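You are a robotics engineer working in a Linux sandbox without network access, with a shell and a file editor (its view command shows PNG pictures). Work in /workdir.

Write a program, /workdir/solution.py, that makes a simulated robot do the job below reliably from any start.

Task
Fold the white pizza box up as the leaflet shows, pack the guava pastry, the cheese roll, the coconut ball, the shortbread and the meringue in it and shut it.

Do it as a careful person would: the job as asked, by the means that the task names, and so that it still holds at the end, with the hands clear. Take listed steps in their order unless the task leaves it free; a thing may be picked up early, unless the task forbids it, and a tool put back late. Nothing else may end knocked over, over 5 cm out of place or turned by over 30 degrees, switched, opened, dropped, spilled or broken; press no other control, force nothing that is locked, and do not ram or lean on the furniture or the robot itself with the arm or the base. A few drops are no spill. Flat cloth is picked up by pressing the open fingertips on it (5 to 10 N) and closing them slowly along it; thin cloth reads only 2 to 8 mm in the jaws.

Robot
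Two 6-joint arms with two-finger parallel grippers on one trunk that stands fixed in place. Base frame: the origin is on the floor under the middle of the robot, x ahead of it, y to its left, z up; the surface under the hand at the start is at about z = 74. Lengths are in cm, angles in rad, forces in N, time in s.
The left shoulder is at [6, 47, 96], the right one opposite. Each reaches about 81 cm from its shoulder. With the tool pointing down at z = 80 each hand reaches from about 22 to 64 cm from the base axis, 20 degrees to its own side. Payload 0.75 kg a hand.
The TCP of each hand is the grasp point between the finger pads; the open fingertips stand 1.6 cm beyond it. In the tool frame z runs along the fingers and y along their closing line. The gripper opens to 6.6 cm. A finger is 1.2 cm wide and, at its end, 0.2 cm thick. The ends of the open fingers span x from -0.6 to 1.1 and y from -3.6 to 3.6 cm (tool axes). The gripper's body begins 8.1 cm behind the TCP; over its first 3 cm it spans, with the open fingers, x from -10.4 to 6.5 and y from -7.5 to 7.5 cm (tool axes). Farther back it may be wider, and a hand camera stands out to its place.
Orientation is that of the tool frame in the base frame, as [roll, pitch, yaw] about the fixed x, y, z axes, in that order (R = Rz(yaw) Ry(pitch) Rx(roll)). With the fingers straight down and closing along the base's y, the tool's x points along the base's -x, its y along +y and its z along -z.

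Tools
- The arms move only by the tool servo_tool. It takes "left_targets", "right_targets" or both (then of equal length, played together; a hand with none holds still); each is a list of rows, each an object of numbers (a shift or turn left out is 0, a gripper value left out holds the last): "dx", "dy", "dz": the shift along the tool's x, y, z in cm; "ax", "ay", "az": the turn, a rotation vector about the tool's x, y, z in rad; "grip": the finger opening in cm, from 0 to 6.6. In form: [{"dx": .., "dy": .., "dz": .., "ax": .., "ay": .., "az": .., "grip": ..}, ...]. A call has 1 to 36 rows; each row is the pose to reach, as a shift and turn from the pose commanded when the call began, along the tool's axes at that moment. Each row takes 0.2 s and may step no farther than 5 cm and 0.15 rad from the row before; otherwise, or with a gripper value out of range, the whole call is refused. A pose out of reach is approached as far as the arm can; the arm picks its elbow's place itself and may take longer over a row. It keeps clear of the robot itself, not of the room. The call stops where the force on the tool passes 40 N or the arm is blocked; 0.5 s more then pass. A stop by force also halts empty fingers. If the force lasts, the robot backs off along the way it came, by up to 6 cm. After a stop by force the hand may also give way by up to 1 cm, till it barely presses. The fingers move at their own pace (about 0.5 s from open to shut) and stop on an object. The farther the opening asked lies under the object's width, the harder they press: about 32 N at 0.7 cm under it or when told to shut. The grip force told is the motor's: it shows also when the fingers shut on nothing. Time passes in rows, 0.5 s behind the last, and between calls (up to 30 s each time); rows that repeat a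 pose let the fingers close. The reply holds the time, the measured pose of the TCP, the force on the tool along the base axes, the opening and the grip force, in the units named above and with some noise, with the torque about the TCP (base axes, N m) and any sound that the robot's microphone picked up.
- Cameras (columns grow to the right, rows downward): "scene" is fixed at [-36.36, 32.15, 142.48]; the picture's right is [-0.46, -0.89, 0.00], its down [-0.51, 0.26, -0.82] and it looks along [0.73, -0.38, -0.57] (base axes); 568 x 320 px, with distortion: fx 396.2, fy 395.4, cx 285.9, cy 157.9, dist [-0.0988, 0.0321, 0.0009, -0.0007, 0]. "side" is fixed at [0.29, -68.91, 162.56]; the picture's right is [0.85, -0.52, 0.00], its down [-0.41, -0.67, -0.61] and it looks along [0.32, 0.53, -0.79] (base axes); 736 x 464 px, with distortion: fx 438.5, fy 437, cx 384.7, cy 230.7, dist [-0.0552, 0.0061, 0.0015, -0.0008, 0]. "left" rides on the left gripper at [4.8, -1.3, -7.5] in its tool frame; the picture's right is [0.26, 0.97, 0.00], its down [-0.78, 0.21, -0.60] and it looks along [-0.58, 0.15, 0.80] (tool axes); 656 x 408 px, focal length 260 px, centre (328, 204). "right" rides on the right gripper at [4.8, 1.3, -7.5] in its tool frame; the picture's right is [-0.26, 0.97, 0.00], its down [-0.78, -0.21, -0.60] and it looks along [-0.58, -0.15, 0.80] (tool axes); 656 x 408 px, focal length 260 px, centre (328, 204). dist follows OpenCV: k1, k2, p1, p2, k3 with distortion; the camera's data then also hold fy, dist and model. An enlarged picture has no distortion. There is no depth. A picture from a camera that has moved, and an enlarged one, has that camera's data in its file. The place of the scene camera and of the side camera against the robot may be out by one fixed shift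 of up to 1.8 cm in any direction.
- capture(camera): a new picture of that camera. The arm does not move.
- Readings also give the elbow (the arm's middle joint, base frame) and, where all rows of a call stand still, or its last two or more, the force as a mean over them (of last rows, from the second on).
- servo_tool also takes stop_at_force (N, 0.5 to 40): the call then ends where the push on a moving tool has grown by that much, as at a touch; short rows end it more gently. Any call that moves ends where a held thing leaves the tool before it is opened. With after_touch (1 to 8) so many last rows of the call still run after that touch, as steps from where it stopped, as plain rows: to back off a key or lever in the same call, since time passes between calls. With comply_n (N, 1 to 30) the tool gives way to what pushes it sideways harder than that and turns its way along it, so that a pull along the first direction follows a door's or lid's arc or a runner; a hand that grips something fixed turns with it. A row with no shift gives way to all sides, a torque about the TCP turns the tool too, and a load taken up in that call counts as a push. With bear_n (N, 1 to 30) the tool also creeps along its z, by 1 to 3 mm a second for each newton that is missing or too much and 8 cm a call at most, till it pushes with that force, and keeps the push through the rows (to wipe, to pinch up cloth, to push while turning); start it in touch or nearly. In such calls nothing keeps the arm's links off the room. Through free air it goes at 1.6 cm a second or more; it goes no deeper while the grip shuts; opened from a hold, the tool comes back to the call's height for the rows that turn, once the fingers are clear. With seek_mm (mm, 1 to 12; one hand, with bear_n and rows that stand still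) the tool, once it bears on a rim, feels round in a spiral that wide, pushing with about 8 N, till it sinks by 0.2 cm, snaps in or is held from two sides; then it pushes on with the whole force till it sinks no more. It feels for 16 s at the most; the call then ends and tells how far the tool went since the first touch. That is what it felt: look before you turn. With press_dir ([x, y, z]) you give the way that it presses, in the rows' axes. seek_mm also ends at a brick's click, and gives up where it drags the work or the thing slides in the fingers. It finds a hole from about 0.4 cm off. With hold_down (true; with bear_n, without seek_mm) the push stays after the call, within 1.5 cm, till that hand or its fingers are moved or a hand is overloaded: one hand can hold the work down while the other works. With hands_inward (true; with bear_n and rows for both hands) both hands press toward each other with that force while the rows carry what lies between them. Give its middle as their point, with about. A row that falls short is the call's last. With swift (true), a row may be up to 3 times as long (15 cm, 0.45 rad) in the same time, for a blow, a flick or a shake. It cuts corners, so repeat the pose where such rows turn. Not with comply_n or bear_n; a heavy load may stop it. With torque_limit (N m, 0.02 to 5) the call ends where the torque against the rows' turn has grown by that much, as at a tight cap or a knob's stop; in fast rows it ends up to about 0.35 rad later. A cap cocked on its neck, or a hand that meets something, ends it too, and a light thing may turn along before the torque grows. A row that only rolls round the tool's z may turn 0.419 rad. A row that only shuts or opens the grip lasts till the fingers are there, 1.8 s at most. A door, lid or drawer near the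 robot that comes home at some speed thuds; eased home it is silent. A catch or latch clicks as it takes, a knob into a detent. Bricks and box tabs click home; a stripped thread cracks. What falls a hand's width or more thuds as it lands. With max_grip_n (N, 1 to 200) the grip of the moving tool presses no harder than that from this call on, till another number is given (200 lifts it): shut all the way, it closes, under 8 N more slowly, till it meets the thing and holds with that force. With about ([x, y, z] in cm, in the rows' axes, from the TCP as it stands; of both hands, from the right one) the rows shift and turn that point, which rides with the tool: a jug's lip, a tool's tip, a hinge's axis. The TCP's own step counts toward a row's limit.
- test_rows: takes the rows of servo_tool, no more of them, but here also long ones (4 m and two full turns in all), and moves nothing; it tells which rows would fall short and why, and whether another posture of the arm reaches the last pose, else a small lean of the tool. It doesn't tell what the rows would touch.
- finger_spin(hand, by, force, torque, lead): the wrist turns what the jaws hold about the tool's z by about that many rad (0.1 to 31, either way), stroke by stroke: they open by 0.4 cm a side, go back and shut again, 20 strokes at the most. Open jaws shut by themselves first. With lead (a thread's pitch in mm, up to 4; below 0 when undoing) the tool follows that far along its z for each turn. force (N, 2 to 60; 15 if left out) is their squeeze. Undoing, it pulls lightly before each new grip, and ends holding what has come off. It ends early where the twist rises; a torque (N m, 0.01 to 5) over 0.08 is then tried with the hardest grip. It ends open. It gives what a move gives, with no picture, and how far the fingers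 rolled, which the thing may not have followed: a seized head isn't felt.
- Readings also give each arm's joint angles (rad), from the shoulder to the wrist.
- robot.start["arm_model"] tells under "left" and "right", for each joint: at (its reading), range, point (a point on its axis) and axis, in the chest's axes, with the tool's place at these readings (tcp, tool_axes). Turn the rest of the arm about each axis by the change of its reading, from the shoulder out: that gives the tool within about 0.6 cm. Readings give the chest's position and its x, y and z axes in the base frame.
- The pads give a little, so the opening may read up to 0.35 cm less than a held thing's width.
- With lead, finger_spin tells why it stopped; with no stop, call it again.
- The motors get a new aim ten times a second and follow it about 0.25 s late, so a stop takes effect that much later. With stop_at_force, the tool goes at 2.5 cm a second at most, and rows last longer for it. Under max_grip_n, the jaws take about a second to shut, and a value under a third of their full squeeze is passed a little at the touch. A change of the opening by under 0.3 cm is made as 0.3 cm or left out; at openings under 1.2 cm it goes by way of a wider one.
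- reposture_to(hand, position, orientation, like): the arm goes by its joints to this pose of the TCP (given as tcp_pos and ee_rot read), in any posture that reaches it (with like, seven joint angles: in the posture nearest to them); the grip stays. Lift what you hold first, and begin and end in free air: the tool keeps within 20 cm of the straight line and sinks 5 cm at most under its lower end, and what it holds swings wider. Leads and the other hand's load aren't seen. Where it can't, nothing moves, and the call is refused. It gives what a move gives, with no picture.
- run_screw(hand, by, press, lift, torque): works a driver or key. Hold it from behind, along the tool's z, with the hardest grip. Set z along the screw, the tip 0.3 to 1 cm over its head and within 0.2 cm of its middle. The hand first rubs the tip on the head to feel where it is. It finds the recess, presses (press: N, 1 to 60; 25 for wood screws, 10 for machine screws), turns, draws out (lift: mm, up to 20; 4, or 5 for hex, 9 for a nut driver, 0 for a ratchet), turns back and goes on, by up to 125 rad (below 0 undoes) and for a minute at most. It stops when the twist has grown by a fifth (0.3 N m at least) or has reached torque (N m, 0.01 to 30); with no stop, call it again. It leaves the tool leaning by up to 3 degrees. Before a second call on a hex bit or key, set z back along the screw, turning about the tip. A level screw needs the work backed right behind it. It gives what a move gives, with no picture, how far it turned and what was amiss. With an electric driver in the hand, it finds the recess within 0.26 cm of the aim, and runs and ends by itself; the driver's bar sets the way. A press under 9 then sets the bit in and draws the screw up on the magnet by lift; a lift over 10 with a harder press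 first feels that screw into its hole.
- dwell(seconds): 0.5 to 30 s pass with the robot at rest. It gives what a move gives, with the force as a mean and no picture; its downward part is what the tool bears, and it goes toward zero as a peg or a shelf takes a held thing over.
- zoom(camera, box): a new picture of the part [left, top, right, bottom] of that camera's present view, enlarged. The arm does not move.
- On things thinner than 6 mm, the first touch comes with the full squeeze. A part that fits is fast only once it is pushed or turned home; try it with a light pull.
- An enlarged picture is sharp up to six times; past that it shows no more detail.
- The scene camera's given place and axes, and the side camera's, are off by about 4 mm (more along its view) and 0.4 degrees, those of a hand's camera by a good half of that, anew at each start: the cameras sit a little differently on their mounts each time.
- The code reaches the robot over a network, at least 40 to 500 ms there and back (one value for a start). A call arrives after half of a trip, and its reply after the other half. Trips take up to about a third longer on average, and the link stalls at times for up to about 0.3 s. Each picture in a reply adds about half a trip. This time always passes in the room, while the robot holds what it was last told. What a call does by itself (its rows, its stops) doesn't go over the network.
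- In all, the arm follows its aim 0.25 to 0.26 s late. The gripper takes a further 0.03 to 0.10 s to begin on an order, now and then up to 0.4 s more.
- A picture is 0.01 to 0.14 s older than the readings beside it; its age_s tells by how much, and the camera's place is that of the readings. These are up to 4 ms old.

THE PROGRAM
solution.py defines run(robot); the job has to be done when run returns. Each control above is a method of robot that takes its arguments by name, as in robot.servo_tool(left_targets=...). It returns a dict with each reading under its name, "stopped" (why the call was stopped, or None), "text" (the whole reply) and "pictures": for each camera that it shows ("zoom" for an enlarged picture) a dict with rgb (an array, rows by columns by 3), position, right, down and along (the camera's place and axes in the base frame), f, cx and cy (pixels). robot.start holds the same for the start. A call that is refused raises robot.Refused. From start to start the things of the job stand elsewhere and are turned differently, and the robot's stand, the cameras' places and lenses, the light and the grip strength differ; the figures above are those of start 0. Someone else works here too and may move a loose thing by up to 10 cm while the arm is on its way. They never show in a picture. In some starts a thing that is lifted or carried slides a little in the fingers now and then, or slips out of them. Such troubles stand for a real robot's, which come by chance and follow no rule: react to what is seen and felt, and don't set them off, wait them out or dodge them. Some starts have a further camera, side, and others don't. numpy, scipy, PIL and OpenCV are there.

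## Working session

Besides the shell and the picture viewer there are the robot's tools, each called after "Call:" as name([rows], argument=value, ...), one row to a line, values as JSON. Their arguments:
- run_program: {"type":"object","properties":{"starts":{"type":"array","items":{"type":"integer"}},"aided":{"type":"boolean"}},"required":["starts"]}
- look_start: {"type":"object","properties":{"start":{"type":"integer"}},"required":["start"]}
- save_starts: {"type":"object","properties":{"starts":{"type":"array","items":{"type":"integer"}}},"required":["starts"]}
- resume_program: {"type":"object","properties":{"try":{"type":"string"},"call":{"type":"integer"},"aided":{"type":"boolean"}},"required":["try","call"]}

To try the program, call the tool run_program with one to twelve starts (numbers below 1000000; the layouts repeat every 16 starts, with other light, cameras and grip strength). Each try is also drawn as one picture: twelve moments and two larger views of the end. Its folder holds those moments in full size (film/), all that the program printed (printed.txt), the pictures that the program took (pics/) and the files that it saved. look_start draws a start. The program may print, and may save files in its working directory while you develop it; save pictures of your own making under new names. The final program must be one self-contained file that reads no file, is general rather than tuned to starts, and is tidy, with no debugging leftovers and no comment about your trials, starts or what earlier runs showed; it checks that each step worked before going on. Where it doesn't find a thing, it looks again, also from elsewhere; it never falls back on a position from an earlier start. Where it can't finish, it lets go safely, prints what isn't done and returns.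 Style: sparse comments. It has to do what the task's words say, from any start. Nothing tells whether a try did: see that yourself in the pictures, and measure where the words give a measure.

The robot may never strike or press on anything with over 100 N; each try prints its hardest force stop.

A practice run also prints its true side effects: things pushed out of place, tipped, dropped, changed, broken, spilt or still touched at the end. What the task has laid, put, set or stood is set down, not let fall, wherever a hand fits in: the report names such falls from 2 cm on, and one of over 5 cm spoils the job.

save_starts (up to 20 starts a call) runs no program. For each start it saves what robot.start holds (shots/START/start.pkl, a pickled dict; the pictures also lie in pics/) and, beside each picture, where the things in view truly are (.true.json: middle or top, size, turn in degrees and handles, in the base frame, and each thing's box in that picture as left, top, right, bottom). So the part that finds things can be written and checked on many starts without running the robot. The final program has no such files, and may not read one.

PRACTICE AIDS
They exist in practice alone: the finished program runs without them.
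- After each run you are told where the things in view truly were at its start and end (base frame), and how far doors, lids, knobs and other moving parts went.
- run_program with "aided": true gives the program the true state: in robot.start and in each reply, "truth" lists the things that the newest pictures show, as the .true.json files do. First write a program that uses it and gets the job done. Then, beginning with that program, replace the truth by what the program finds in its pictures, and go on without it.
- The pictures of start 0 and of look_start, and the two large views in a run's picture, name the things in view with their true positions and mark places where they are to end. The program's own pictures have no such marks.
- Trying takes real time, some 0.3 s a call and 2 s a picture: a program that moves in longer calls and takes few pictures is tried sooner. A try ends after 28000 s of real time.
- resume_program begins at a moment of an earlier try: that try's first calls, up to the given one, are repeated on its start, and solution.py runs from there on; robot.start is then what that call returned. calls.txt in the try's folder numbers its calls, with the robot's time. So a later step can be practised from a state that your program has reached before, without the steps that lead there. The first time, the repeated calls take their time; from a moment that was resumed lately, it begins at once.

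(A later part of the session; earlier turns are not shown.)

```bash
cd /workdir/dev; cat hands.py
```

```text
from scene import *

WIDE = 6.6
PLATFORM = (18.6, 92.5)
STEEP = 2.8
BODY = np.array([(x, y, z) for x, y in ((-4.0, 7.5), (-4.0, -7.5), (3.0, 7.5), (3.0, -7.5), (6.0, 2.5), (6.0, -2.5))
                 for z in (-9.7, -12.7)] + [(x, y, -20.0) for x in (-3.5, 3.5) for y in (-3.5, 3.5)]
                + [(-10.7, y, z) for y in (-2.4, 2.4) for z in (-11.5, -16.0)])


def shell(*spans):
    P = np.stack(np.meshgrid(*(np.linspace(a, b, int((b - a) / 1.2) + 2) for a, b in spans)), -1).reshape(-1, 3)
    return P[((P == P.min(0)) | (P == P.max(0))).any(1)]


HULL = np.vstack([shell((-4.3, 2.7), (-7.5, 7.5), (-12.7, -9.7)), shell((3.4, 6.2), (-2.7, 2.7), (-11.5, -8.7)),
                  shell((-10.7, -4.3), (-2.4, 2.4), (-16.2, -11.4)), shell((-3.8, 3.8), (-3.5, 3.5), (-25, -12.7))])
FINGER = np.array([(x * (0.5 - 0.28 * z), y * (0.2 - 0.44 * z) - (1 - y) * 0.094 * z, z) for z in np.arange(-9, 0.1, 1.0)
                   for x in (-1, -0.5, 0, 0.5, 1) for y in (0, 0.5, 1)]).clip([-2.6, 0, -10], [2.1, 3, 0])


def fingers(opening, beyond=0.0):
    P = FINGER[FINGER[:, 2] <= -beyond] + [0, opening / 2, 0]
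    return np.vstack([P, P * [1, -1, 1]])


def leeway(folds, T, opening, beyond=3.0):
    """Room between the box or the table and a hand posed in the box's frame; the fingers' ends don't count."""
    P = apply(T, np.vstack([HULL, fingers(opening, beyond)]))
    room = [P[:len(HULL), 2].min() - 2.5]
    for name, F in list(panel_frames(folds).items())[1:]:
        n, d = PRISMS[name]
        room.append((apply(inv(F), P) @ n.T - d).max(1).min() - 0.4)
    return min(room)


class Unfinished(Exception):
    pass


def upright(yaw=0.0, lean=0.0, toward=90.0):
    """Hand pointing down, turned by yaw; its top leans toward a compass direction (degrees)."""
    way = np.array([np.cos(np.radians(toward)), np.sin(np.radians(toward)), 0])
    return rv(np.cross(UP, way) * np.radians(lean)) @ rv(UP * np.radians(yaw)) @ DOWN


PARK = {'right': frame(upright(0), (30, -48, 102)), 'left': frame(upright(-50), (31, 27, 100))}


def raised(T, by):
    return frame(p=by * UP) @ T


def box_at(place):
    return frame(rv(UP * place[2]), [*place[:2], TABLE])


def off_platform(T):
    P = apply(T, BODY)
    return bool(((P[:, 0] > PLATFORM[0]) | (P[:, 2] > PLATFORM[1])).all())


class Hands(Rig):
    """Moving about over the table and keeping track of the box."""

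    def __init__(self, robot):
        super().__init__(robot)
        self.shots = []
        self.mounted = set()
        self.fixed = set()

    def note(self, tag, side='right'):
        pass

    def reaches(self, side, T):
        return off_platform(T) and self.arms[side].posture(T) is not None

    def above(self, side, T, by):
        """A pose raised by this much, or as far as the arm reaches."""
        return next((P for P in (raised(T, k) for k in np.arange(by, 0, -1.5)) if self.arms[side].posture(P) is not None), T)

    def hop(self, side, T, opening=None, height=8.0):
        """Go to a pose by way of a height that clears the box's walls."""
        arm = self.arms[side]
        now = arm.pose(arm.aim)
        far = np.linalg.norm(gap(now, T) * [1, 1, 0, 4, 4, 4]) > 1.5
        before, after = ([self.above(side, P, TABLE + height - P[2, 3])] if far and P[2, 3] < TABLE + height - 1.2 else [] for P in (now, T))
        for _ in range(3):
            if self.travel(side, before + after + [T], opening):
                return
            self.move(side, [(raised(arm.pose(arm.aim), 4), None)])
            before = []
        raise Unfinished(f'the {side} hand is blocked')

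    def park(self, side):
        self.hop(side, PARK[side], WIDE, 20)

    def use(self, side):
        """Get the other hand out of the way."""
        other = 'left' if side == 'right' else 'right'
        if np.linalg.norm(self.arms[other].pose()[:3, 3] - PARK[other][:3, 3]) > 5:
            self.park(other)

    def shot(self, side):
        view = self.picture(side)
        if side not in self.mounted and self.arms[side].opening > 6 and self.fit_mount(side, view):
            self.mounted.add(side)
        return view

    def best_fit(self, side, view, guesses, reaches=(24, 16, 10, 6, 4, 3)):
        """Fit from each of several guesses of the state and keep the one that matches best."""
        def best_of(guesses, reaches):
            return max(filter(None, (self.fit(side, view, x, reaches) for x in guesses)), key=lambda f: f['score'], default=None)

        best = best_of(guesses, reaches)
        missing = best['missing'][:2] if best and best['count'] > 30 and best['share'] > 0.4 else []
        for name in dict.fromkeys(n for m in missing for n in (m, PANELS[m][0]) if n not in {'base', *self.fixed}):
            if not best['missing']:
                break
            i, P = FOLD.start + FOLDS.index(name), self.P.copy()
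            self.P[i, i] += 36
            rival = best_of([np.r_[best['x'][:i], a, best['x'][i + 1:]] for a in range(-5, 105, 12)], (12, 7, 4, 3))
            if rival and rival['count'] > best['count'] + 5 and rival['score'] > best['score'] + 12:
                best = rival
            else:
                self.P = P
        self.seen = (view, best)
        if best and best['count'] > 30 and best['share'] > (0.55 if self.load else 0.72) and best['surprise'] < 30:
            self.store(best['x'], best['P'])
            return True
        return False

    def fix(self, folds):
        for name, angle in folds.items():
            self.expect(name, angle, 0.5)
        self.fixed |= set(folds)

    def variants(self, part, values):
        out = [self.x.copy() for _ in values]
        for x, value in zip(out, values):
            x[part] = value
        return out

    def search(self, side, view, turn=45, moved=True):
        """Find the box anywhere in a picture."""
        x, P = self.x.copy(), self.P.copy()
        place, _ = locate(self, side, view, np.radians(np.arange(-turn, turn + 1, 3)))
        steps = [(0, 0, 0), (2, 0, 0.08), (-2, 0, -0.08), (0, 3, -0.08), (0, -3, 0.08), (2, -3, -0.12), (-2, 3, 0.12)]
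        if moved:
            self.x[BOX] = place
            self.P[BOX, :] = self.P[:, BOX] = 0
            self.loosen(3, 0.1)
        if self.best_fit(side, view, self.variants(BOX, place + steps), (40, 24, 16, 10, 6, 4, 3)) \
                and self.seen[1]['count'] > 80:
            return True
        self.store(x, P)
        return False

    def overview(self, side='right'):
        """Look for the box from high up, from several places if need be."""
        if self.arms['left'].pose()[1, 3] < 12 and self.arms['left'].opening > 6:
            self.park('left')
        for x, y, yaw in ((30, -28, 0), (36, -18, 0), (32, -42, 0), (38, -30, 90), (26, -15, 0)):
            self.hop('right', frame(upright(yaw), (x, y, TABLE + 29)), WIDE, 29)
            if self.search('right', self.shot('right')):
                return
        raise Unfinished('the box is not to be seen')

    def glance(self, side='right', guesses=({},), drift=1.0):
        """Update the box's place from the hand's camera; guesses are rival sets of changed folds."""
        view = self.shot(side)
        self.loosen(drift, 0.03 * drift)
        self.P[FOLD, FOLD] += np.diag([2.0 * (abs(a) > 2 and n not in self.fixed) for n, a in self.folds.items()])
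        for name in guesses[0]:
            self.expect(name, guesses[0][name], 6)
        states = self.variants(FOLD, [list({**self.folds, **guess}.values()) for guess in guesses])
        if self.best_fit(side, view, states):
            return True
        shifts = [apply(self.box(), step)[:2] for step in ((2, 0, 0), (-2, 0, 0), (0, 2, 0), (0, -2, 0))]
        if self.best_fit(side, view, [np.r_[x[:BOX.start], shift, x[BOX.stop - 1:]] for x in states for shift in shifts]):
            return True
        return self.search(side, view, 21)

    def see(self, *args, **more):
        if self.glance(*args, **more):
            return True
        self.overview()
        return False

    def stand_over(self, side, pose_of, opening=WIDE, height=8.0):
        """Go to a pose given in terms of the box, until a look confirms its place."""
        for attempt in range(5):
            T = pose_of()
            self.hop(side, T, opening, height)
            close = self.see(side)
            if np.linalg.norm(gap(T, pose_of())[:3]) < 1.5 and (close or attempt):
                return None if close else self.hop(side, pose_of(), opening, height)
        raise Unfinished('the box does not stay in its place')

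    def survey(self):
        """Find the box, learn the right arm's errors on it and map the free part of the table."""
        self.x[BOX] = 38, -25, 0
        self.overview()
        middle = np.array([np.clip(self.x[BOX][0], 36, 41), np.clip(self.x[BOX][1], -32, -22), TABLE])
        for offset, yaw, lean, toward in (((0, -8, 22), 0, 15, 180), ((2, -14, 17), 90, 0, 0), ((-6, 2, 11), 90, 25, -20),
                                          ((4, 14, 16), -90, 15, 150), ((-2, 6, 10), 0, 0, 0)):
            self.hop('right', frame(upright(yaw, lean, toward), middle + offset), WIDE)
            if self.see(drift=0.02):
                self.shots.append((self.seen[0], self.arms['right'].q.copy()))
            self.note('survey')
        self.map_table()

    def map_table(self):
        arm = self.arms['right']
        mount = nudge(MOUNT['right'], arm.cal[6:12])
        free = np.zeros(GRID.shape[:2], np.uint8)
        for view, q in self.shots:
            free |= on_table(view, arm.tool(q) @ mount, [surfaces(view)[1] & ~finger_mask(view, mount, WIDE).astype(bool)])[0]
        self.shots = []
        rows = free[:, (GRID[0, :, 1] > -70) & (GRID[0, :, 1] < 0)].sum(1) > 12
        self.table_edge = GRID[rows.argmax(), 0, 0]
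        free[GRID[..., 0] < self.table_edge + 2] = 1
        for poly in self.outline(self.x[BOX]):
            cv2.fillPoly(free, [np.round((poly - GRID[0, 0])[:, ::-1] / CELL).astype(np.int32)], 1)
        free = cv2.morphologyEx(free, cv2.MORPH_CLOSE, np.ones((5, 5), np.uint8))
        count, label, stats, _ = cv2.connectedComponentsWithStats(1 - free)
        blocked = (stats[:, cv2.CC_STAT_AREA] * CELL ** 2 > 120)[label] & (label > 0)
        self.room = cv2.distanceTransform((~blocked).astype(np.uint8), cv2.DIST_L2, 5) * CELL
        P = apply(inv(self.box()), np.dstack([GRID, self.room]))
        leaflet = cv2.dilate((blocked & (P[..., 0] > 15) & (P[..., 1] < 21) & (GRID[..., 1] > -70)).astype(np.uint8), np.ones((3, 3), np.uint8))
        self.tall = np.minimum(cv2.distanceTransform(leaflet, cv2.DIST_L2, 5) * CELL * STEEP, 28)

    def outline(self, place):
        F, B = panel_frames(self.folds), box_at(place)
        return [apply(B @ F[n], np.c_[v[3], np.zeros(len(v[3]))])[:, :2] for n, v in PANELS.items()]

    def clearance(self, places):
        """Free table round the parts of the box that lie low, at each of these places."""
        P = place_samples(panel_frames(self.folds), S_PANEL, S_POINT)
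        P = P[P[:, 2] < 1.5][::3]
        c, s = np.cos(places[:, 2:]), np.sin(places[:, 2:])
        i = (places[:, :1] + c * P[:, 0] - s * P[:, 1] - GRID[0, 0, 0]) / CELL
        j = (places[:, 1:2] + s * P[:, 0] + c * P[:, 1] - GRID[0, 0, 1]) / CELL
        return self.room[np.clip(i.round().astype(int), 0, len(GRID) - 1),
                         np.clip(j.round().astype(int), 0, GRID.shape[1] - 1)].min(1)

    def let_go(self, side='right', opening=WIDE, by=6.5):
        arm = self.arms[side]
        T = arm.pose(arm.aim)
        self.move(side, [(T, opening), (raised(T, 0.5), opening), (raised(T, by), opening)])
        self.learn(side)

    def make_room(self, want, suits, margin=2.5):
        """Unless the hands reach all that they need to, bring the box to the nearest free place where they do."""
        def fits(place):
            return suits(box_at(place))

        for _ in range(4):
            if fits(self.x[BOX]):
                return True
            turns = np.radians([-8, -4, 0, 4, 8]) if max(self.folds['side+'], self.folds['side-']) > 55 else self.x[BOX][2:]
            steps = np.stack(np.meshgrid(np.arange(-7, 7.1, 0.5), np.arange(-12, 12.1, 1.5), turns), -1).reshape(-1, 3)
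            places = steps + [*want, 0]
            room = self.clearance(places)
            cost = np.linalg.norm(steps * [1, 0.4, 12], axis=1) + 2.5 * np.maximum(0, margin - room)
            order = [i for i in cost.argsort() if room[i] > 0.4 and places[i, 0] > self.table_edge + 7][:400]
            place = next((p for p in places[order] if fits(p) and fits(p - [0.5, 0, 0]) and fits(p + [0.5, -0.7, 0])), None)
            if place is None:
                return False
            self.shift_box(place)
        return fits(self.x[BOX])

    def shift_box(self, place):
        """Carry the box by a raised side, or drag it under the fingertips while it is flat."""
        holds = [frame(upright(90), (s * (11.15 + 1.2 * np.cos(np.radians(self.folds[n]))), y, 2.3))
                 for s, n in ((1, 'side+'), (-1, 'side-')) for y in (-3, 4) if self.folds[n] > 55]
        hold = next((H for H in holds if self.reaches('right', self.box() @ H) and self.reaches('right', box_at(place) @ H)), None)
        if hold is None:
            place = np.r_[place[:2], self.x[BOX][2]]
            H = frame(upright(0), (3, 0, THICK))
            self.stand_over('right', lambda: raised(self.box() @ H, 7))
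            A, B = self.box() @ H, box_at(place) @ H
            way = (B - A)[:3, 3] / (np.linalg.norm((B - A)[:3, 3]) + 1e-6)
            down = np.r_[-12 * UP, 0, 0, 0]
            pull = down + np.r_[5 * way, 0, 0, 0]
            self.move('right', [(raised(A, 0.5), WIDE), (A, WIDE, down), (A, WIDE, pull), (B, WIDE, pull), (B, WIDE, down)], 1.5)
            self.let_go()
        else:
            self.stand_over('right', lambda: raised(self.box() @ hold, 5.5))
            A, B = self.box() @ hold, box_at(place) @ hold
            self.move('right', [(A, 3.5), (A, 2), (A, 1), (A, 0), (A, 0), (raised(A, 0.15), 0)], 2, max_grip_n=200)
            self.move('right', [(raised(B, 0.15), 0)], 1.5, 0.06)
            self.move('right', [(B, 1), (B, 2.5), (B, 4), (raised(B, 5.5), WIDE)])
            self.learn('right')
            side = 'side+' if hold[0, 3] > 0 else 'side-'
            if side not in self.fixed:
                self.expect(side, max(self.folds[side], 80), 6)
        self.x[BOX] = place
        self.note('shifted')
        self.see(drift=1.3)
```

```bash
cd /workdir/dev; cat fold.py roll.py tracing.py
```

```text
from hands import *

# name: (middle of the stroke on the crease, way out, panels that rise together)
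FLAPS = {'side+': ((11.15, 0), (1, 0), ['side+']), 'side-': ((-11.15, 0), (-1, 0), ['side-']),
         'wing+': ((10.65, -25), (1, 0), ['wing+']), 'wing-': ((-10.65, -25), (-1, 0), ['wing-']),
         'flap': ((0, -32.78), (0, -1), ['flap']), 'top': ((0, 14.45), (0, 1), ['top', 'inner']),
         'front': ((0, 9.65), (0, 1), ['front', 'top', 'inner'])}
LENGTH = {'side': 4.8, 'wing': 4.05, 'flap': 4.12, 'front': 4.8, 'top': 0.69, 'inner': 4.58}
BENCH = (41.0, -29.0)
FLARE = 0.094
ELASTIC, SET = 16.5, 0.6


def turn2(degrees):
    c, s = np.cos(np.radians(degrees)), np.sin(np.radians(degrees))
    return np.array([[c, -s], [s, c]])


def outer_face(chain):
    """Points along the lower face of hinged panels, given as (name, fold) from the first crease on."""
    root, angle, out = np.zeros(2), 0.0, []
    for name, fold in chain:
        angle, length = angle + max(fold, 0), LENGTH[name.strip('+-')]
        out.append(root + np.c_[np.linspace(0, length, 50), np.full(50, -THICK / 2)] @ turn2(angle).T)
        root = root + turn2(angle)[:, 0] * length
    return np.vstack(out)


def span(chain, depth=0.0, tilt=0.0):
    """Opening at which the outer finger meets a flap while the inner tip stands behind its crease."""
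    a, b = ((outer_face(chain) + [depth + 0.2, -THICK / 2]) @ turn2(tilt)).T
    return (a - FLARE * b)[b >= min(-0.3, b.max() - 0.01)].max() - 0.2


class Stance:
    """Hand poses astride a crease, with the inner fingertip on the panel behind it."""

    def __init__(self, box, point, way, yaw=None, lean=0.0):
        self.box, self.point, self.way = box, np.array([*point, THICK]), np.array([*way, 0.0])
        self.yaw = (0 if way[1] else np.pi / 2) if yaw is None else yaw
        self.lean = lean

    def __call__(self, depth, tilt, opening, lift=0.0, down=0.0, inward=0.0, share=0.0, grip=None):
        lean = np.radians(self.lean)
        R = rv(np.cross(self.way, UP) * np.radians(tilt))
        half = R @ self.way * (opening / 2 + 0.2)
        foot = self.point - (depth + 0.2) * self.way + (lift + 0.5 * abs(lean)) * UP
        T = frame(R @ rv(self.way * lean) @ rv(UP * self.yaw) @ DOWN, foot + half)
        force = self.box[:3, :3] @ (-down * UP - inward * self.way)
        return (self.box @ T, opening if grip is None else grip,
                np.r_[force, np.cross(self.box[:3, :3] @ half * (share - 1), force)])

    def depth(self, arm):
        """How far behind the crease the inner fingertip stands."""
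        tips = apply(inv(self.box) @ arm.pose(), [[0, s * (arm.opening / 2 + 0.2), 0] for s in (1, -1)])
        return ((self.point - tips) @ self.way).max() - 0.2


class Folder(Hands):
    def chain(self, name, more=0.0):
        return [(n, self.folds[n] + more * (n == name)) for n in FLAPS[name][2]]

    def angle(self, name):
        return max(0.0, self.folds[name] + self.folds['inner'] * (name == 'top'))

    def stance(self, name, box=None):
        """A stance that the wrist can tilt in; it leans sideways if it must and the flap is already off the table."""
        arm, flat, best = self.arms['right'], self.angle(name) < 9 and name != 'front', None
        for lean, half_turns in [(k, n) for k in ((0,) if flat else (0, -12, 12, -20, 20)) for n in (0, 1)]:
            S = Stance(self.box() if box is None else box, *FLAPS[name][:2], lean=lean)
            S.yaw -= np.pi * half_turns
            q, S.most = arm.posture(S(2, 0, 4.5)[0]), 0
            for tilt in range(12, 52, 3) if q is not None else ():
                q, miss = arm.solve(S(2, tilt, 4.5)[0], q)
                if miss > 0.1 or not arm.allows(q) or q[4] < 0.22:
                    break
                S.most = tilt
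            if S.most >= (15 if flat else 51) and (best is None or S.most > best.most + 3):
                best = S
            if S.most == 51:
                break
        return best

    def step_off(self, S, path, depth):
        """Open and straighten the hand while it still holds the card down, then lift it."""
        arm = self.arms['right']
        for _ in range(2):
            if self.move('right', path + [S(depth, 0, WIDE, lift=0.5), S(depth, 0, WIDE, lift=7 + 3 * (self.folds['top'] > 70))]):
                return self.learn('right')
            path = [(raised(arm.pose(arm.aim), 0.3), WIDE)]
        self.let_go()

    def pry(self, name, attempt=0, most=44):
        """Pinch a low flap's edge against the card behind its crease, and tilt the hand to raise it.

        Gives the least and the most that it may have been bent to."""
        S, arm, rest = self.stance(name), self.arms['right'], self.angle(name)
        S.point += np.cross(S.way, UP) * (0, 1.5, -1.5)[attempt % 3]
        reach = 5.65 if name == 'front' else span(self.chain(name))
        flat = rest < 4 and name != 'front'
        tilt = -(2.3, 2.8, 2.0, 3.2)[attempt % 4] if flat else -1.2
        squeeze = ((11.5, 10, 12.5)[attempt % 3] if flat else 10 if rest < 9 else 7.5) - 2.5 * (name == 'top' and attempt < 2)
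        d = WIDE - 0.45 - reach
        way_in = [S(d - 1.5, tilt, WIDE, lift=k) for k in (9, 1.2)] if name == 'front' else [S(d, tilt, WIDE, lift=6)]
        ok = self.move('right', way_in + [S(d, tilt, WIDE, lift=k) for k in (1.1, 0.15)] + [S(d, tilt, WIDE, down=17, share=0.5)]
                       + [S(d, tilt, reach + d - 0.6, down=17, inward=2, share=0.5)] * 3, 1.5, max_grip_n=squeeze)
        if name == 'front':
            ok = ok and self.move('right', [S(d, tilt, reach + d - 0.6, down=17, inward=2, grip=reach + d - 1.6)] * 3)
        self.note('close')
        w, d = arm.opening, S.depth(arm)
        tilts = [t for t in (-0.5, 1, 2.5, 4, 6, 8, 10, 12, 14, 16, 18, 21, 24, 27, 30, 33, 36, 39, 42, 44, 48) if t <= min(most, S.most)]
        if ok:
            self.move('right', [S(d, t, w - t * (t + 2 * rest) / 2400, down=23 if flat else 21, inward=8 if flat else 6,
                                  grip=max(0, w - 1 - t / 25)) for t in tilts], 1.0, 0.09)
            self.note('tilt')
        stayed, d = ok and arm.opening > arm.grip + 0.3, S.depth(arm)
        self.step_off(S, [S(d, tilts[-1] * 0.6, min(WIDE, arm.opening + 1), down=12), S(d, 0, WIDE, down=12)] * ok, d)
        return rest + tilts[-1] * stayed, rest + 1.8 * tilts[-1]

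    def sweep(self, name, top):
        """Close the outer finger on a raised flap, whose edge slides up it as the flap bends over."""
        S, rest = self.stance(name), self.angle(name)
        d = min(4.2 if top > 140 else 3.6, WIDE - 0.5 - span(self.chain(name)))

        def at(angle, slack=0.0, **push):
            tilt = np.clip(angle - (68 if name == 'top' else 80), 0, 48)
            return S(d, tilt, np.clip(span(self.chain(name, angle - rest), d, tilt) + slack, 0, WIDE), **push)

        angles = np.linspace(rest, top, int((top - rest) / 7) + 2)
        self.move('right', [S(d, 0, WIDE, lift=k) for k in (6, 1.2, 0.1)] + [S(d, 0, WIDE, down=19, inward=3)]
                  + [at(a, down=21, inward=4) for a in angles] + [at(top, down=23, inward=4)] * 8 * (top > 140), 2, 0.11, max_grip_n=13)
        self.note(f'sweep {d:.1f} {top:.0f}')
        self.step_off(S, [at(a, 0.2, down=15) for a in np.linspace(min(top, 145), 85, 5)[1:]] + [S(d, 0, WIDE, down=12)], d)
        return top - 30, top + 10

    def flatten(self, name):
        """Lay a raised flap right over onto the card behind its crease."""
        S = self.stance(name)
        d = min(4.7, WIDE - 0.4 - span(self.chain(name)))
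        arc = [(20, 6.3), (35, 5.5), (45, 4.0), (45, 3.0), (45, 1.9 if name == 'top' else 1.5)]
        ok = self.move('right', [S(d, 0, WIDE, lift=7), S(d, 0, WIDE, lift=1.2), S(d, 0, WIDE, lift=0.1), S(d, 0, WIDE, down=19, inward=3)]
                       + [S(d, *p, down=20, inward=3) for p in arc], 2, 0.11, max_grip_n=15)
        self.note(f'flatten {d:.1f}')
        self.step_off(S, [S(d, *p, down=15) for p in arc[-2::-1]] + [S(d, 0, WIDE, down=12)], d)
        return 125, 165

    def lookout(self, name):
        """Where the hand stands to look at a flap."""
        depth, lift = (6.5, 10) if name == 'front' else (4.5, 8) if name == 'top' else (2.5, 8)
        return (self.stance(name) or Stance(self.box(), *FLAPS[name][:2]))(depth, 0, WIDE, lift=lift)[0]

    def judge(self, name, low, high):
        """See where a flap has come to rest."""
        angles = np.linspace(low, high + 2, int((high - low) / 9) + 2)
        guesses = [{name: a} for a in angles]
        if name == 'front':
            guesses = [{'front': a, 'top': t, **{e: max(self.folds[e], 56 + a / 3) for e in ('fear+', 'fear-')}}
                       for a in angles for t in (self.folds['top'], self.folds['top'] - 9)]
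        if name.startswith('side') and high > 76:
            for ear in ('fear', 'bear'):
                self.expect(ear + name[-1], -5, 4)
        self.hop('right', self.lookout(name), WIDE, 10 if name == 'front' else 7)
        self.see('right', guesses, 1.3)

    def can_crease(self, name, box):
        S = Stance(box, *FLAPS[name][:2])
        first = S(min(3.6, WIDE - 0.5 - span(self.chain(name))), -2, WIDE)[0]
        return all(self.reaches('right', T) for T in (first, raised(first, 7))) and self.stance(name, box) is not None

    def crease(self, name, enough, top=133):
        """Bend a flap again and again until it stays up at the angle wanted."""
        deep = pries = 0
        for _ in range(24):
            if self.angle(name) >= enough - 5 * deep:
                return
            if not self.make_room(BENCH, lambda box: self.can_crease(name, box)):
                raise Unfinished(f'there is no room to fold the {name}')
            if np.linalg.norm(gap(self.lookout(name), self.arms['right'].pose()) * [1, 1, 0.5, 9, 9, 9]) > 3.5:
                self.stand_over('right', lambda: self.lookout(name), height=10 if self.folds['top'] > 30 else 8)
                continue
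            before = self.angle(name)
            if name == 'front':
                peaks = self.pry(name, 0, 48 if before < 15 else 42)
            elif before < 30:
                peaks, pries = self.pry(name, pries), pries + 1
            elif before < 58:
                peaks = self.sweep(name, 133)
            else:
                peaks, deep = self.flatten(name) if name != 'side' + name[-1] else self.sweep(name, top), deep + 1
            self.note('up')
            self.judge(name, *np.maximum(before, SET * (np.array(peaks) - ELASTIC)))
        raise Unfinished(f'the {name} does not stay up')

    def swing_ear(self, name, pivot, arc, back, rests):
        """With one fingertip planted inside the corner, swing the other round it, taking the ear along."""
        sx, sy = (1 if name[-1] == '+' else -1), (1 if name[0] == 'f' else -1)

        def at(box, swing, opening, **more):
            way = (sx * np.sin(np.radians(swing)), sy * np.cos(np.radians(swing)))
            return Stance(box, (sx * pivot[0], sy * pivot[1]), way, -np.radians(swing) * sx * sy)(0, 5, opening, **more)

        if not self.make_room(BENCH, lambda box: all(self.reaches('right', at(box, *p)[0]) for p in (arc[0], arc[-1]))):
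            raise Unfinished(f'there is no room to fold the {name}')
        self.stand_over('right', lambda: at(self.box(), *arc[0], lift=7)[0])
        B, before = self.box(), self.folds[name]
        ok = self.move('right', [at(B, *arc[0], lift=1), at(B, *arc[0], lift=0.1)] + [at(B, *p, down=18) for p in arc[:1] + arc],
                       2, 0.11, max_grip_n=200)
        self.note('ear')
        if ok and self.move('right', [at(B, *p, down=15) for p in back] + [at(B, *back[-1], lift=0.7), at(B, back[-1][0], WIDE, lift=7)], 2.5, 0.125):
            self.learn('right')
        else:
            self.let_go()
        side = 'side' + name[-1]
        if side not in self.fixed:
            self.expect(side, min(self.folds[side], 69), 5)
        self.see('right', [{name: a} for a in (*rests, before)])

    def tuck_ear(self, name):
        arc = ((40, 6.6), (20, 6.0), (0, 5.2), (-20, 4.2), (-32, 3.2), (-38, 2.3))
        for _ in range(5):
            if self.folds[name] > 55:
                return
            self.swing_ear(name, (9.8, 5.7), arc, (arc[-2], (-10, 5.5)), (64, 52, 40))
        raise Unfinished(f'the {name} does not stay in')
from fold import *

GRASP, PRESS = 4.0, -5.5
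ROLLING = (35.0, -21.0)
LATCHED = {'front': 90, 'top': 85, 'inner': 95, 'side+': 89.5, 'side-': 89.5, 'fear+': 89.5, 'fear-': 89.5}


class Roller(Folder):
    def learn_left(self):
        """Look at the box from several sides with the left hand, to learn that arm's errors."""
        self.park('right')
        self.park('left')
        good = 0
        for p, yaw, lean, toward in (((-2, 18, 21), -90, 5, 110), ((-4, 13, 16), -20, 15, 120), ((-4, 8, 14), 60, 32, 120),
                                     ((-5, 13, 12), -90, 25, 115), ((-5, 12, 12), -150, 25, 115), ((-5, 9, 12), -90, 35, 120)):
            T = self.box() @ frame(upright(yaw, lean, toward), p)
            if self.reaches('left', T):
                self.hop('left', T, WIDE, 14)
                view = self.shot('left')
                good += self.best_fit('left', view, [self.x]) if good else self.search('left', view, 12, False)
                self.note('learn', 'left')
        self.park('left')
        if good < 2:
            raise Unfinished('the left hand does not see the box')

    def poke(self, box, fold, clear=0.0, force=0.0):
        """The left hand's shut tips on the inner wall, with the front wall upright and the rest folded this far."""
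        share = self.folds['top'] / max(1.0, self.folds['top'] + self.folds['inner'])
        top = min(fold * share, 95) if share > 0.5 else max(self.folds['top'], fold - 130)
        F = panel_frames({'front': 88, 'top': top, 'inner': fold - top})['inner']
        normal = -F[:3, 2]
        R = upright(-90, np.interp(fold, [60, 135], [42, 28]), np.interp(fold, [60, 135], [115, 128]))
        off = THICK / 2 + abs(normal @ R[:, :2]) @ [0.5, 0.2] + clear
        T = frame(R, apply(F, [PRESS, 18.9, 0]) + off * normal)
        return box @ T, 0.0, np.r_[box[:3, :3] @ (-force * normal), 0, 0, 0]

    def roll_in(self, up=85.0):
        B, rest = self.box(), self.folds['front']
        S, left = Stance(B, (GRASP, 9.65), (0, 1)), self.arms['left']
        d = min(2.6, WIDE - 0.45 - span(self.chain('front')))
        curl = [(n, self.folds[n]) for n in ('top', 'inner')]

        def hold(depth, tilt, front=up, **more):
            return S(depth, tilt, min(WIDE, span([('front', front)] + curl, depth, tilt) - 0.1), **more)

        self.hop('right', S(d, 0, WIDE, lift=10)[0], WIDE, 10)
        self.move('right', [S(d, 0, WIDE, lift=1.2), S(d, 0, WIDE, lift=0.1), S(d, 0, WIDE, down=19, inward=3)]
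                  + [hold(d, np.interp(a, [rest, rest + 15, up], [0, 8, 9]), a, down=20, inward=4)
                     for a in np.linspace(rest, up, 9)], 2, max_grip_n=15)
        self.note('raised')
        self.move('right', [hold(d, t, down=20, inward=4) for t in (10, 20, 30, 40, 47)], 2, 0.09)
        self.note('tilted')
        self.hop('left', self.poke(B, 45, 6)[0], 0, 16)
        self.note('near', 'left')
        self.move('left', [self.poke(B, 45, 1)] + [self.poke(B, f, force=2) for f in (55, 65, 75, 85)], 0.8)
        self.note('poke 85', 'left')
        for attempt in range(4):
            for low in ((98, 102, 106, 110, 112) if attempt == 0 else (108, 111, 114, 114)):
                self.move('left', [self.poke(B, low, force=4)] * 2 + [self.poke(B, 88 + 0.65 * (low - 98))] * 2, 0.8)
                self.note(f'dither {low}', 'left')
            self.move('left', [self.poke(B, f, force=4) for f in (105, 112, 120, 120)], 0.6)
            self.note('poke 120', 'left')
            if self.error('left')[2] < 0.6:
                break
        self.finish(B, S, d, hold)

    def finish(self, B, S, d, hold):
        left, right = self.arms['left'], self.arms['right']
        self.move('right', [hold(d, 47, lift=0.4)] + [hold(*p, 83, lift=0.5) for p in ((3.7, 42), (4.7, 32), (5.6, 18), (6.0, 6), (6.1, 0))]
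                  + [hold(6.1, 0, down=15)], 1.5, 0.09)
        self.note('regrasp')
        self.move('left', [self.poke(B, f, force=5) for f in (130, 138)], 0.6)
        self.note('poke 140', 'left')
        self.move('right', [hold(k, 0, 89, lift=0.35) for k in (6.1, 5.3, 4.5, 3.8, 3.3)], 0.6, max_grip_n=200)
        self.note('closing')
        T = left.pose(left.aim)
        self.move('left', [(T @ frame(p=[0, 0, -by]), 0) for by in (1, 9)])
        self.note('left off', 'left')
        for k in range(12):
            w = right.opening
            if w < 1.05:
                break
            self.move('right', [S(w - 0.3, (5, 8, 2)[k % 3], w, lift=0.2, grip=max(0, w - 1.0))] * 3, 0.6)
            self.note('squeeze')
        self.move('right', [S(0.75, 5, right.opening, lift=0.3, grip=0)] * 5)
        self.note('squeezed')
        self.move('right', [S(1.0, 3, right.opening + 0.5, lift=0.4)] * 3)
        self.note('eased')
        self.move('right', [S(1.2, 0, 2, lift=0.8), S(2, 0, 3.5, lift=1), S(3.5, 0, WIDE, lift=1), S(3.5, 0, WIDE, lift=10)], 2)
        self.note('free')
        self.park('left')

    def ready_to_roll(self):
        def suits(box):
            S = Stance(box, (GRASP, 9.65), (0, 1))
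            return (all(self.reaches('left', self.poke(box, *p)[0]) for p in ((45, 6), (85, -1), (112, -1), (140, -1), (140, 3)))
                    and all(self.reaches('right', S(*p, lift=h)[0]) for *p, h in ((2.6, 0, WIDE, 10), (2.6, 0, WIDE, 0), (2.6, 47, 5, 0))))

        if not self.make_room(ROLLING, suits):
            raise Unfinished('there is no room to roll the front wall in')
        self.learn_left()
        self.stand_over('right', lambda: self.lookout('front'), height=11)
from dbg import *
import dbg
def traced(cls):
    class T(cls):
        def note(s,tag,side='right'): dbg._state(s,tag,side); s.keep()
        def note_seen(s,side,seen):
            T={t['name']:t for t in s.reply.get('truth',[])}; b=tbox(s.reply.get('truth',[])); o=s.x[BOX][:2]-b[0][:2] if b else getattr(s,'o',np.zeros(2)); s.o=o
            log(f'   spot {side[0]} #{s.robot.n}',' | '.join(f'{n[:3]}{"*"*(n in s.packed)} ({p[0]:.1f} {p[1]:.1f} {np.degrees(p[2]):.0f}) m{p[3]:.2f}'+(' e(%.1f %.1f)'%tuple(p[:2]-o-T[n]['centre'][:2]) if n in T else '') for n,p in seen.items()))
        def keep(s):
            if isinstance(s.robot,Counted):
                d={k:v for k,v in s.__dict__.items() if k not in('robot','seen','reply','shots')}
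                pickle.dump((s.robot.n,d),open(f'ck_{s.robot.n}.pkl','wb'))
        def best_fit(s,side,view,guesses,*a):
            x0=s.x.copy(); P0=s.P.copy(); ok=super().best_fit(side,view,guesses,*a); f=s.seen[1]; tr=s.reply.get('truth',[]); b=tbox(tr); tf=tfolds(tr)
            if f:
                fo=dict(zip(FOLDS,f['x'][FOLD])); e=f['x'][BOX]-b[0] if b else np.zeros(3)
                log(f'   {"ok" if ok else "NO"} {side[0]} #{s.robot.n} n{f["count"]} s{f["share"]:.2f} u{f["surprise"]:.0f} at({f["x"][BOX][0]:.1f} {f["x"][BOX][1]:.1f} {np.degrees(f["x"][BOX][2]):.1f}) off({e[0]:.1f} {e[1]:.1f} {np.degrees(e[2]):.1f})',' '.join(f'{k}={v:.0f}'+(f'!{tf[k]:.0f}' if k in tf and abs(tf[k]-v)>3 else '') for k,v in fo.items() if abs(v-x0[FOLD][FOLDS.index(k)])>1.5 or P0[FOLD,FOLD][FOLDS.index(k)].max()>9 or abs(tf.get(k,v)-v)>3))
            else: log('   NO fit')
            pickle.dump(dict(side=side,rgb=cv2.imencode('.jpg',view.rgb,[cv2.IMWRITE_JPEG_QUALITY,97])[1],K=view.K,x=x0,P=P0,q=s.arms[side].q,w=s.arms[side].opening,truth=tr,guesses=guesses),open(f'look_{s.robot.n}.pkl','wb'))
            return ok
    return T
def guard(f):
    import traceback; t=time.time(); log('begin',time.strftime('%T'))
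    try: f()
    except Exception: log(traceback.format_exc()[-900:])
    log('end',time.strftime('%T'),round(time.time()-t),'cpu',round(time.process_time()))
```

```bash
cd /workdir/dev; cat lid.py pastry.py
```

```text
from roll import *

PINCH = np.array([[-1.0, 0, 0], [0, 0, 1], [0, 1, 0]])
PACKING = (32.0, -8.0)
RIM = (-0.5, 9.1, 5.15)
THUMB = (0.0, -28.4, -0.3)


class Shutter(Roller):
    def press_ear(self, name):
        """Bend a back ear as far as it goes, or the back wall would jam under it."""
        arc = ((35, 6.4), (35, 5.0), (41, 3.7), (55, 3.0), (68, 2.8), (85, 2.9), (92, 3.0))
        self.swing_ear(name, (4.6, 7.0), arc, arc[-2:1:-1] + tuple((35, w) for w in np.arange(3.9, 5.8, 0.25)), (84, 76, 68))

    def roomy(self, stops, leans, towards, yaws=range(-135, 181, 45)):
        """Turns of a shut hand that clear the box at all these stops, each a point and the folds then; best first."""
        found = []
        for turn in ((y, k, t) for k in leans for t in towards for y in yaws):
            room = 1.5
            for p, folds in stops:
                room = min(room, leeway({**self.folds, **folds}, frame(upright(*turn), p), 0)) if room > 0.1 else 0
            if room > 0.1:
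                found.append((0.01 * turn[1] - room, turn))
        return [turn for _, turn in sorted(found)]

    def aim_left(self, box, stops, turns):
        """The first of these turns in which the left hand reaches all the stops."""
        arm = self.arms['left']
        for turn in turns:
            poses = [box @ frame(upright(*turn), p) for p, _ in stops]
            if all(off_platform(T) and arm.spans(T) for T in poses) and all(arm.posture(T) is not None for T in poses):
                self.choice = turn
                return upright(*turn)
        return None

    def anchorage(self, point, folds, leans=(12, 20, 26, 31, 36, 42, 48)):
        stops = [(np.array(point) + step, folds) for step in ((0, 0, 0.2), (0, 0.5, 6.5 - 0.7 * point[2]), (0, 7, 8 - 0.7 * point[2]))]
        return stops, self.roomy(stops, leans, (90, 105, 120), (-90, 90, 0))

    def anchor(self, stops, turns, force=15.0):
        """Hold the tray down with the left hand's shut fingertips; gives the way out again."""
        B = self.box()
        R = self.aim_left(B, stops, turns)
        if R is None:
            raise Unfinished('the left hand cannot hold the box')
        way = [B @ frame(R, p) for p, _ in stops]
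        self.hop('left', way[2], 0, 11)
        self.move('left', [(way[1], 0), (raised(way[0], 1), 0), (way[0], 0), (way[0], 0, np.r_[-force * UP, 0, 0, 0])], 2)
        self.note(f'anchor {self.choice}', 'left')
        return [(T, 0) for T in way]

    def flap_hold(self, box, back, lid, lean, grip=0.0, out=0.0):
        F = panel_frames({'back': back, 'lid': lid, 'flap': 90 + lean - back - lid})['flap']
        return box @ F @ frame(PINCH, (5, -34.3 - out, 0)), grip

    def lift_path(self, box):
        """(back, lid, lean) up and down again, with as much lean as the wrist allows."""
        for lean in (54, 49, 44):
            up = [(3, 8, 5), (8, 14, 10), (20, 18, 16), (35, 18, 26), (50, 17, 35), (79, 15, lean)]
            down = [(50, 10, lean), (36, 6, lean), (25, 4, lean)]
            if all(self.reaches('right', self.flap_hold(box, *p)[0]) for p in (up[-1], up[0], down[0], down[-1])):
                return up, down
        return None

    def see_lid(self, guesses):
        self.use('right')
        for _ in range(2):
            self.hop('right', self.box() @ frame(upright(0), (-2, -6, 27) if guesses[0]['back'] < 60 else (-6, 0, 27)), WIDE, 27)
            if self.see('right', guesses):
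                return

    def raise_lid(self):
        """Hold the tray down and lift the lid by its flap until the back wall stands."""
        hold = self.anchorage((-5, -1, THICK), {})
        for _ in range(4):
            if not self.make_room(PACKING, lambda box: self.lift_path(box) and self.aim_left(box, *hold) is not None, 2.0):
                raise Unfinished('there is no room to raise the lid')
            rest = self.folds['back'], self.folds['lid'], max(0, self.folds['back'] + self.folds['lid'] - 5)
            self.stand_over('right', lambda: self.flap_hold(self.box(), *rest, out=7)[0])
            B, path = self.box(), self.lift_path(self.box())
            if path is None:
                continue
            up, down = path
            way_out = self.anchor(*hold, 20)
            self.move('right', [self.flap_hold(B, *rest, w, out) for w, out in ((WIDE, 0), (4, 0), (2, 0), (1, 0), (0, 0), (0, 0))], 2, max_grip_n=200)
            self.note('pinched')
            if self.move('right', [self.flap_hold(B, *p) for p in up if sum(p[:2]) > sum(rest[:2])], 1.4, 0.08):
                self.note('lifted')
                self.move('right', [self.flap_hold(B, *p) for p in down], 1.8)
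            T = self.arms['right'].pose(self.arms['right'].aim)
            self.move('right', [(T, 2), (T, 4), (T, WIDE), (T @ frame(p=[0, 0, -7]), WIDE)])
            self.move('left', way_out)
            self.note('raised')
            self.see_lid([{'back': a, 'lid': 4, 'flap': 80} for a in (25, 12, 38, 0)])
            if self.folds['back'] + self.folds['lid'] > 13:
                return
        raise Unfinished('the lid does not stay up')

    def behind_lid(self, box, back, lid, force=0.0):
        """The shut fingertips on the lid's outer face."""
        pitch = np.interp(back + lid, [35, 70, 120, 150], [68, 62, 50, 30])
        F = panel_frames({'back': back, 'lid': lid})['lid']
        return box @ frame(upright(0, pitch, -90), apply(F, THUMB)), 0.0, np.r_[-force * UP, 0, 0, 0]

    def before_flap(self, box, R, lid, flap):
        """The shut fingertips on the flap's outer face near its edge, but above the rim."""
        F = panel_frames({'back': 90, 'lid': lid - 3, 'flap': flap})['flap']
        p = apply(F, [RIM[0], -36.0, -THICK / 2]) + [0, 0.43, -0.25]
        return frame(R, apply(box, [*p[:2], max(p[2], 5.9)])), 0.0

    def bring_lid_down(self):
        """The right hand pushes the lid over while the left holds the tray, then tucks the flap in."""
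        B, rest, over = self.box(), np.array([15.0, 1.0]), np.array([88.0, 33.0])
        way_out = self.anchor(*self.anchorage(RIM, {'back': 88, 'lid': 50}, (30, 36, 42)), 14)
        self.hop('right', frame(p=-8 * B[:3, 1]) @ self.behind_lid(B, *rest)[0], 0, 23)
        self.note('behind')
        self.move('right', [self.behind_lid(B, *(rest + u * (over - rest))) for u in np.linspace(0, 1, 14)], 1.5)
        self.note('over')
        self.move('right', [self.behind_lid(B, 88, lid) for lid in (42, 50, 58, 67)], 0.7)
        self.note('wings')
        tip = way_out[0][0]
        self.move('left', [(tip, 0), (frame(p=B[:3, 1] + UP) @ tip, 0)] + [self.before_flap(B, tip[:3, :3], 67, a) for a in (65, 85, 104)], 0.8)
        self.note('tucked', 'left')

        def lower(lids, more):
            self.send({'right': self.plan(self.arms['right'], [self.behind_lid(B, 88, a) for a in lids]),
                       'left': self.plan(self.arms['left'], [self.before_flap(B, tip[:3, :3], a, min(107, 186 - a) + more) for a in lids])})
            self.note('lowered')

        for more in (0, 6, 12):
            lower(np.linspace(67, 85, 16), more)
            if self.error('right')[2] < 0.65:
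                break
            lower(np.linspace(84, 69, 8), more)
        self.move('left', [(frame(p=2 * B[:3, 1] + UP) @ tip, 0), way_out[-1]])
        self.move('right', [self.behind_lid(B, 88, 90)] + [self.behind_lid(B, 88, 90, 8)] * 3, 0.5)
        self.note('pressed')
        T = self.behind_lid(B, 88, 90)[0]
        self.move('right', [(raised(T, by), 0) for by in (0, 1, 2, 3, 5, 7)], 1.0)
        self.move('right', [(frame(p=-8 * B[:3, 1] + 18 * UP) @ T, WIDE)])
        self.note('shut')

    def shut_lid(self):
        for _ in range(4):
            self.bring_lid_down()
            self.see_lid([dict(zip(('back', 'lid', 'flap', 'wing+', 'wing-'), (*a, 87, 87)))
                          for a in ((89, 90, 90), (87, 80, 80), (87, 82, 45), (80, 60, 80), (65, 35, 80), (40, 12, 80))])
            self.note('seen')
            if self.folds['back'] + self.folds['lid'] > 174:
                return
        raise Unfinished('the lid does not stay shut')
from scene import *

FOOT = 0.4
# name: (width, length, corner radius, (height, inset) of its outlines, colour)
PASTRIES = {'guava pastry': (4.8, 4.8, 0.5, ((0, 0.05), (1.0, 0), (1.7, 0.5), (2.1, 1.3)), 'golden'),
            'cheese roll': (2.9, 6.7, 1.2, ((0, 0.5), (0.5, 0.1), (1.0, 0), (1.7, 0.3), (2.2, 1.1)), 'golden'),
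            'coconut ball': (3.8, 3.8, 1.9, ((0, 0.6), (0.6, 0.1), (1.2, 0), (1.9, 0.2), (2.5, 0.7), (2.9, 1.5)), 'golden'),
            'shortbread': (5.2, 5.2, 2.6, ((0, 0.05), (1.1, 0.05), (1.5, 0.3)), 'golden'),
            'meringue': (4.2, 4.2, 2.1, ((0, 0.3), (0.6, 0.05), (1.4, 0.5), (3.0, 2.0)), 'pink')}
COMPASS = np.array([(np.cos(a), np.sin(a)) for a in (np.arange(24) + 0.5) * np.pi / 12])


def pastry_points(name, place):
    width, length, radius, outlines, _ = PASTRIES[name]
    half, rings = np.array([width, length]) / 2, []
    for z, inset in outlines:
        r = max(radius - inset, 0)
        rings.append(np.c_[np.sign(COMPASS) * (half - inset - r) + r * COMPASS, np.full(len(COMPASS), z)])
    return apply(frame(rv(UP * place[2]), (*place[:2], TABLE + FOOT)), np.vstack(rings))


def tints(view):
    """How golden and how pink each pixel is."""
    r, g, b = np.moveaxis(np.log(cv2.GaussianBlur(view.rgb.astype(np.float32), (0, 0), 1.0) + 12), 2, 0)
    return {'golden': g - b + 0.3 * np.maximum(r - g, 0), 'pink': r + b - 2 * g + 0.12 * (g - 5.5)}, r - g, g


def outlines(tint, hidden, levels, contrast):
    """Outlines of patches that stand out from their surroundings, each cut at about half its height."""
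    for level in levels:
        mask = cv2.morphologyEx((tint > level).astype(np.uint8), cv2.MORPH_OPEN, np.ones((3, 3), np.uint8))
        for contour in cv2.findContours(mask & ~hidden, cv2.RETR_LIST, cv2.CHAIN_APPROX_NONE)[0]:
            if not -30000 < cv2.contourArea(contour, True) < -150:
                continue
            inside = cv2.fillConvexPoly(np.zeros_like(mask), cv2.convexHull(contour), 1)
            near, far = (cv2.dilate(inside, np.ones((k, k), np.uint8)) > 0 for k in (5, 13))
            low, high = np.percentile(tint[far & ~near], 65), np.percentile(tint[inside > 0], 60)
            if high - low > contrast and 0.2 < (level - low) / (high - low) < 0.6 and (near & (hidden > 0)).sum() < 12:
                yield contour[:, 0], inside > 0


def spot_pastries(view, pose, hidden):
    """The pastries that a picture shows whole: name -> (x, y, turn, misfit)."""
    eye, level = pose[:3, 3], TABLE + FOOT + 1

    def flat(rays):
        return eye[:2] + rays[:, :2] * (level - eye[2]) / np.minimum(rays[:, 2:], -0.05)

    colours, red, bright = tints(view)
    hidden = np.pad(hidden[2:-2, 2:-2], 2, constant_values=1)
    terms, found = np.c_[COMPASS, np.ones(len(COMPASS))], {}
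    for colour, levels, contrast in (('golden', np.arange(0.1, 0.7, 0.05), 0.14), ('pink', np.arange(-0.2, 0.16, 0.02), 0.05)):
        for contour, inside in outlines(colours[colour], hidden, levels, contrast):
            P = flat(view.rays(pose, contour))
            reach, middle = (P @ COMPASS.T).max(0), P.mean(0)
            near = 12 < middle[0] < 78 and -60 < middle[1] < 44 and np.linalg.norm(middle - eye[:2]) < 1.5 * (eye[2] - level)
            warm = np.median(bright[inside]) > 4.4 and np.percentile(red[inside], 80) > 0.04
            if not (near and warm) or np.ptp(P, axis=0).max() > 10 or (colour == 'pink' and np.median(colours['golden'][inside]) > 0.26):
                continue
            fits = []
            for name, (width, length, radius, _, own) in PASTRIES.items():
                for turn in np.radians(np.arange(0, 1 if 2 * radius == length else 90 if width == length else 180, 3)) if own == colour else ():
                    off = reach - (flat(pastry_points(name, (*middle, turn)) - eye) @ COMPASS.T).max(0)
                    shift = terms.T @ off / (terms ** 2).sum(0)
                    fits.append((np.std(off - terms @ shift) + 0.5 * abs(shift[2]), name, *(middle + shift[:2]), turn))
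            misfit, name, *place = min(fits)
            if misfit < min(0.42, found.get(name, [1])[-1]):
                found[name] = np.array([*place, misfit])
    return {n: p for n, p in found.items() if not any(q[3] < p[3] and np.linalg.norm((p - q)[:2]) < 2 for q in found.values())}
```

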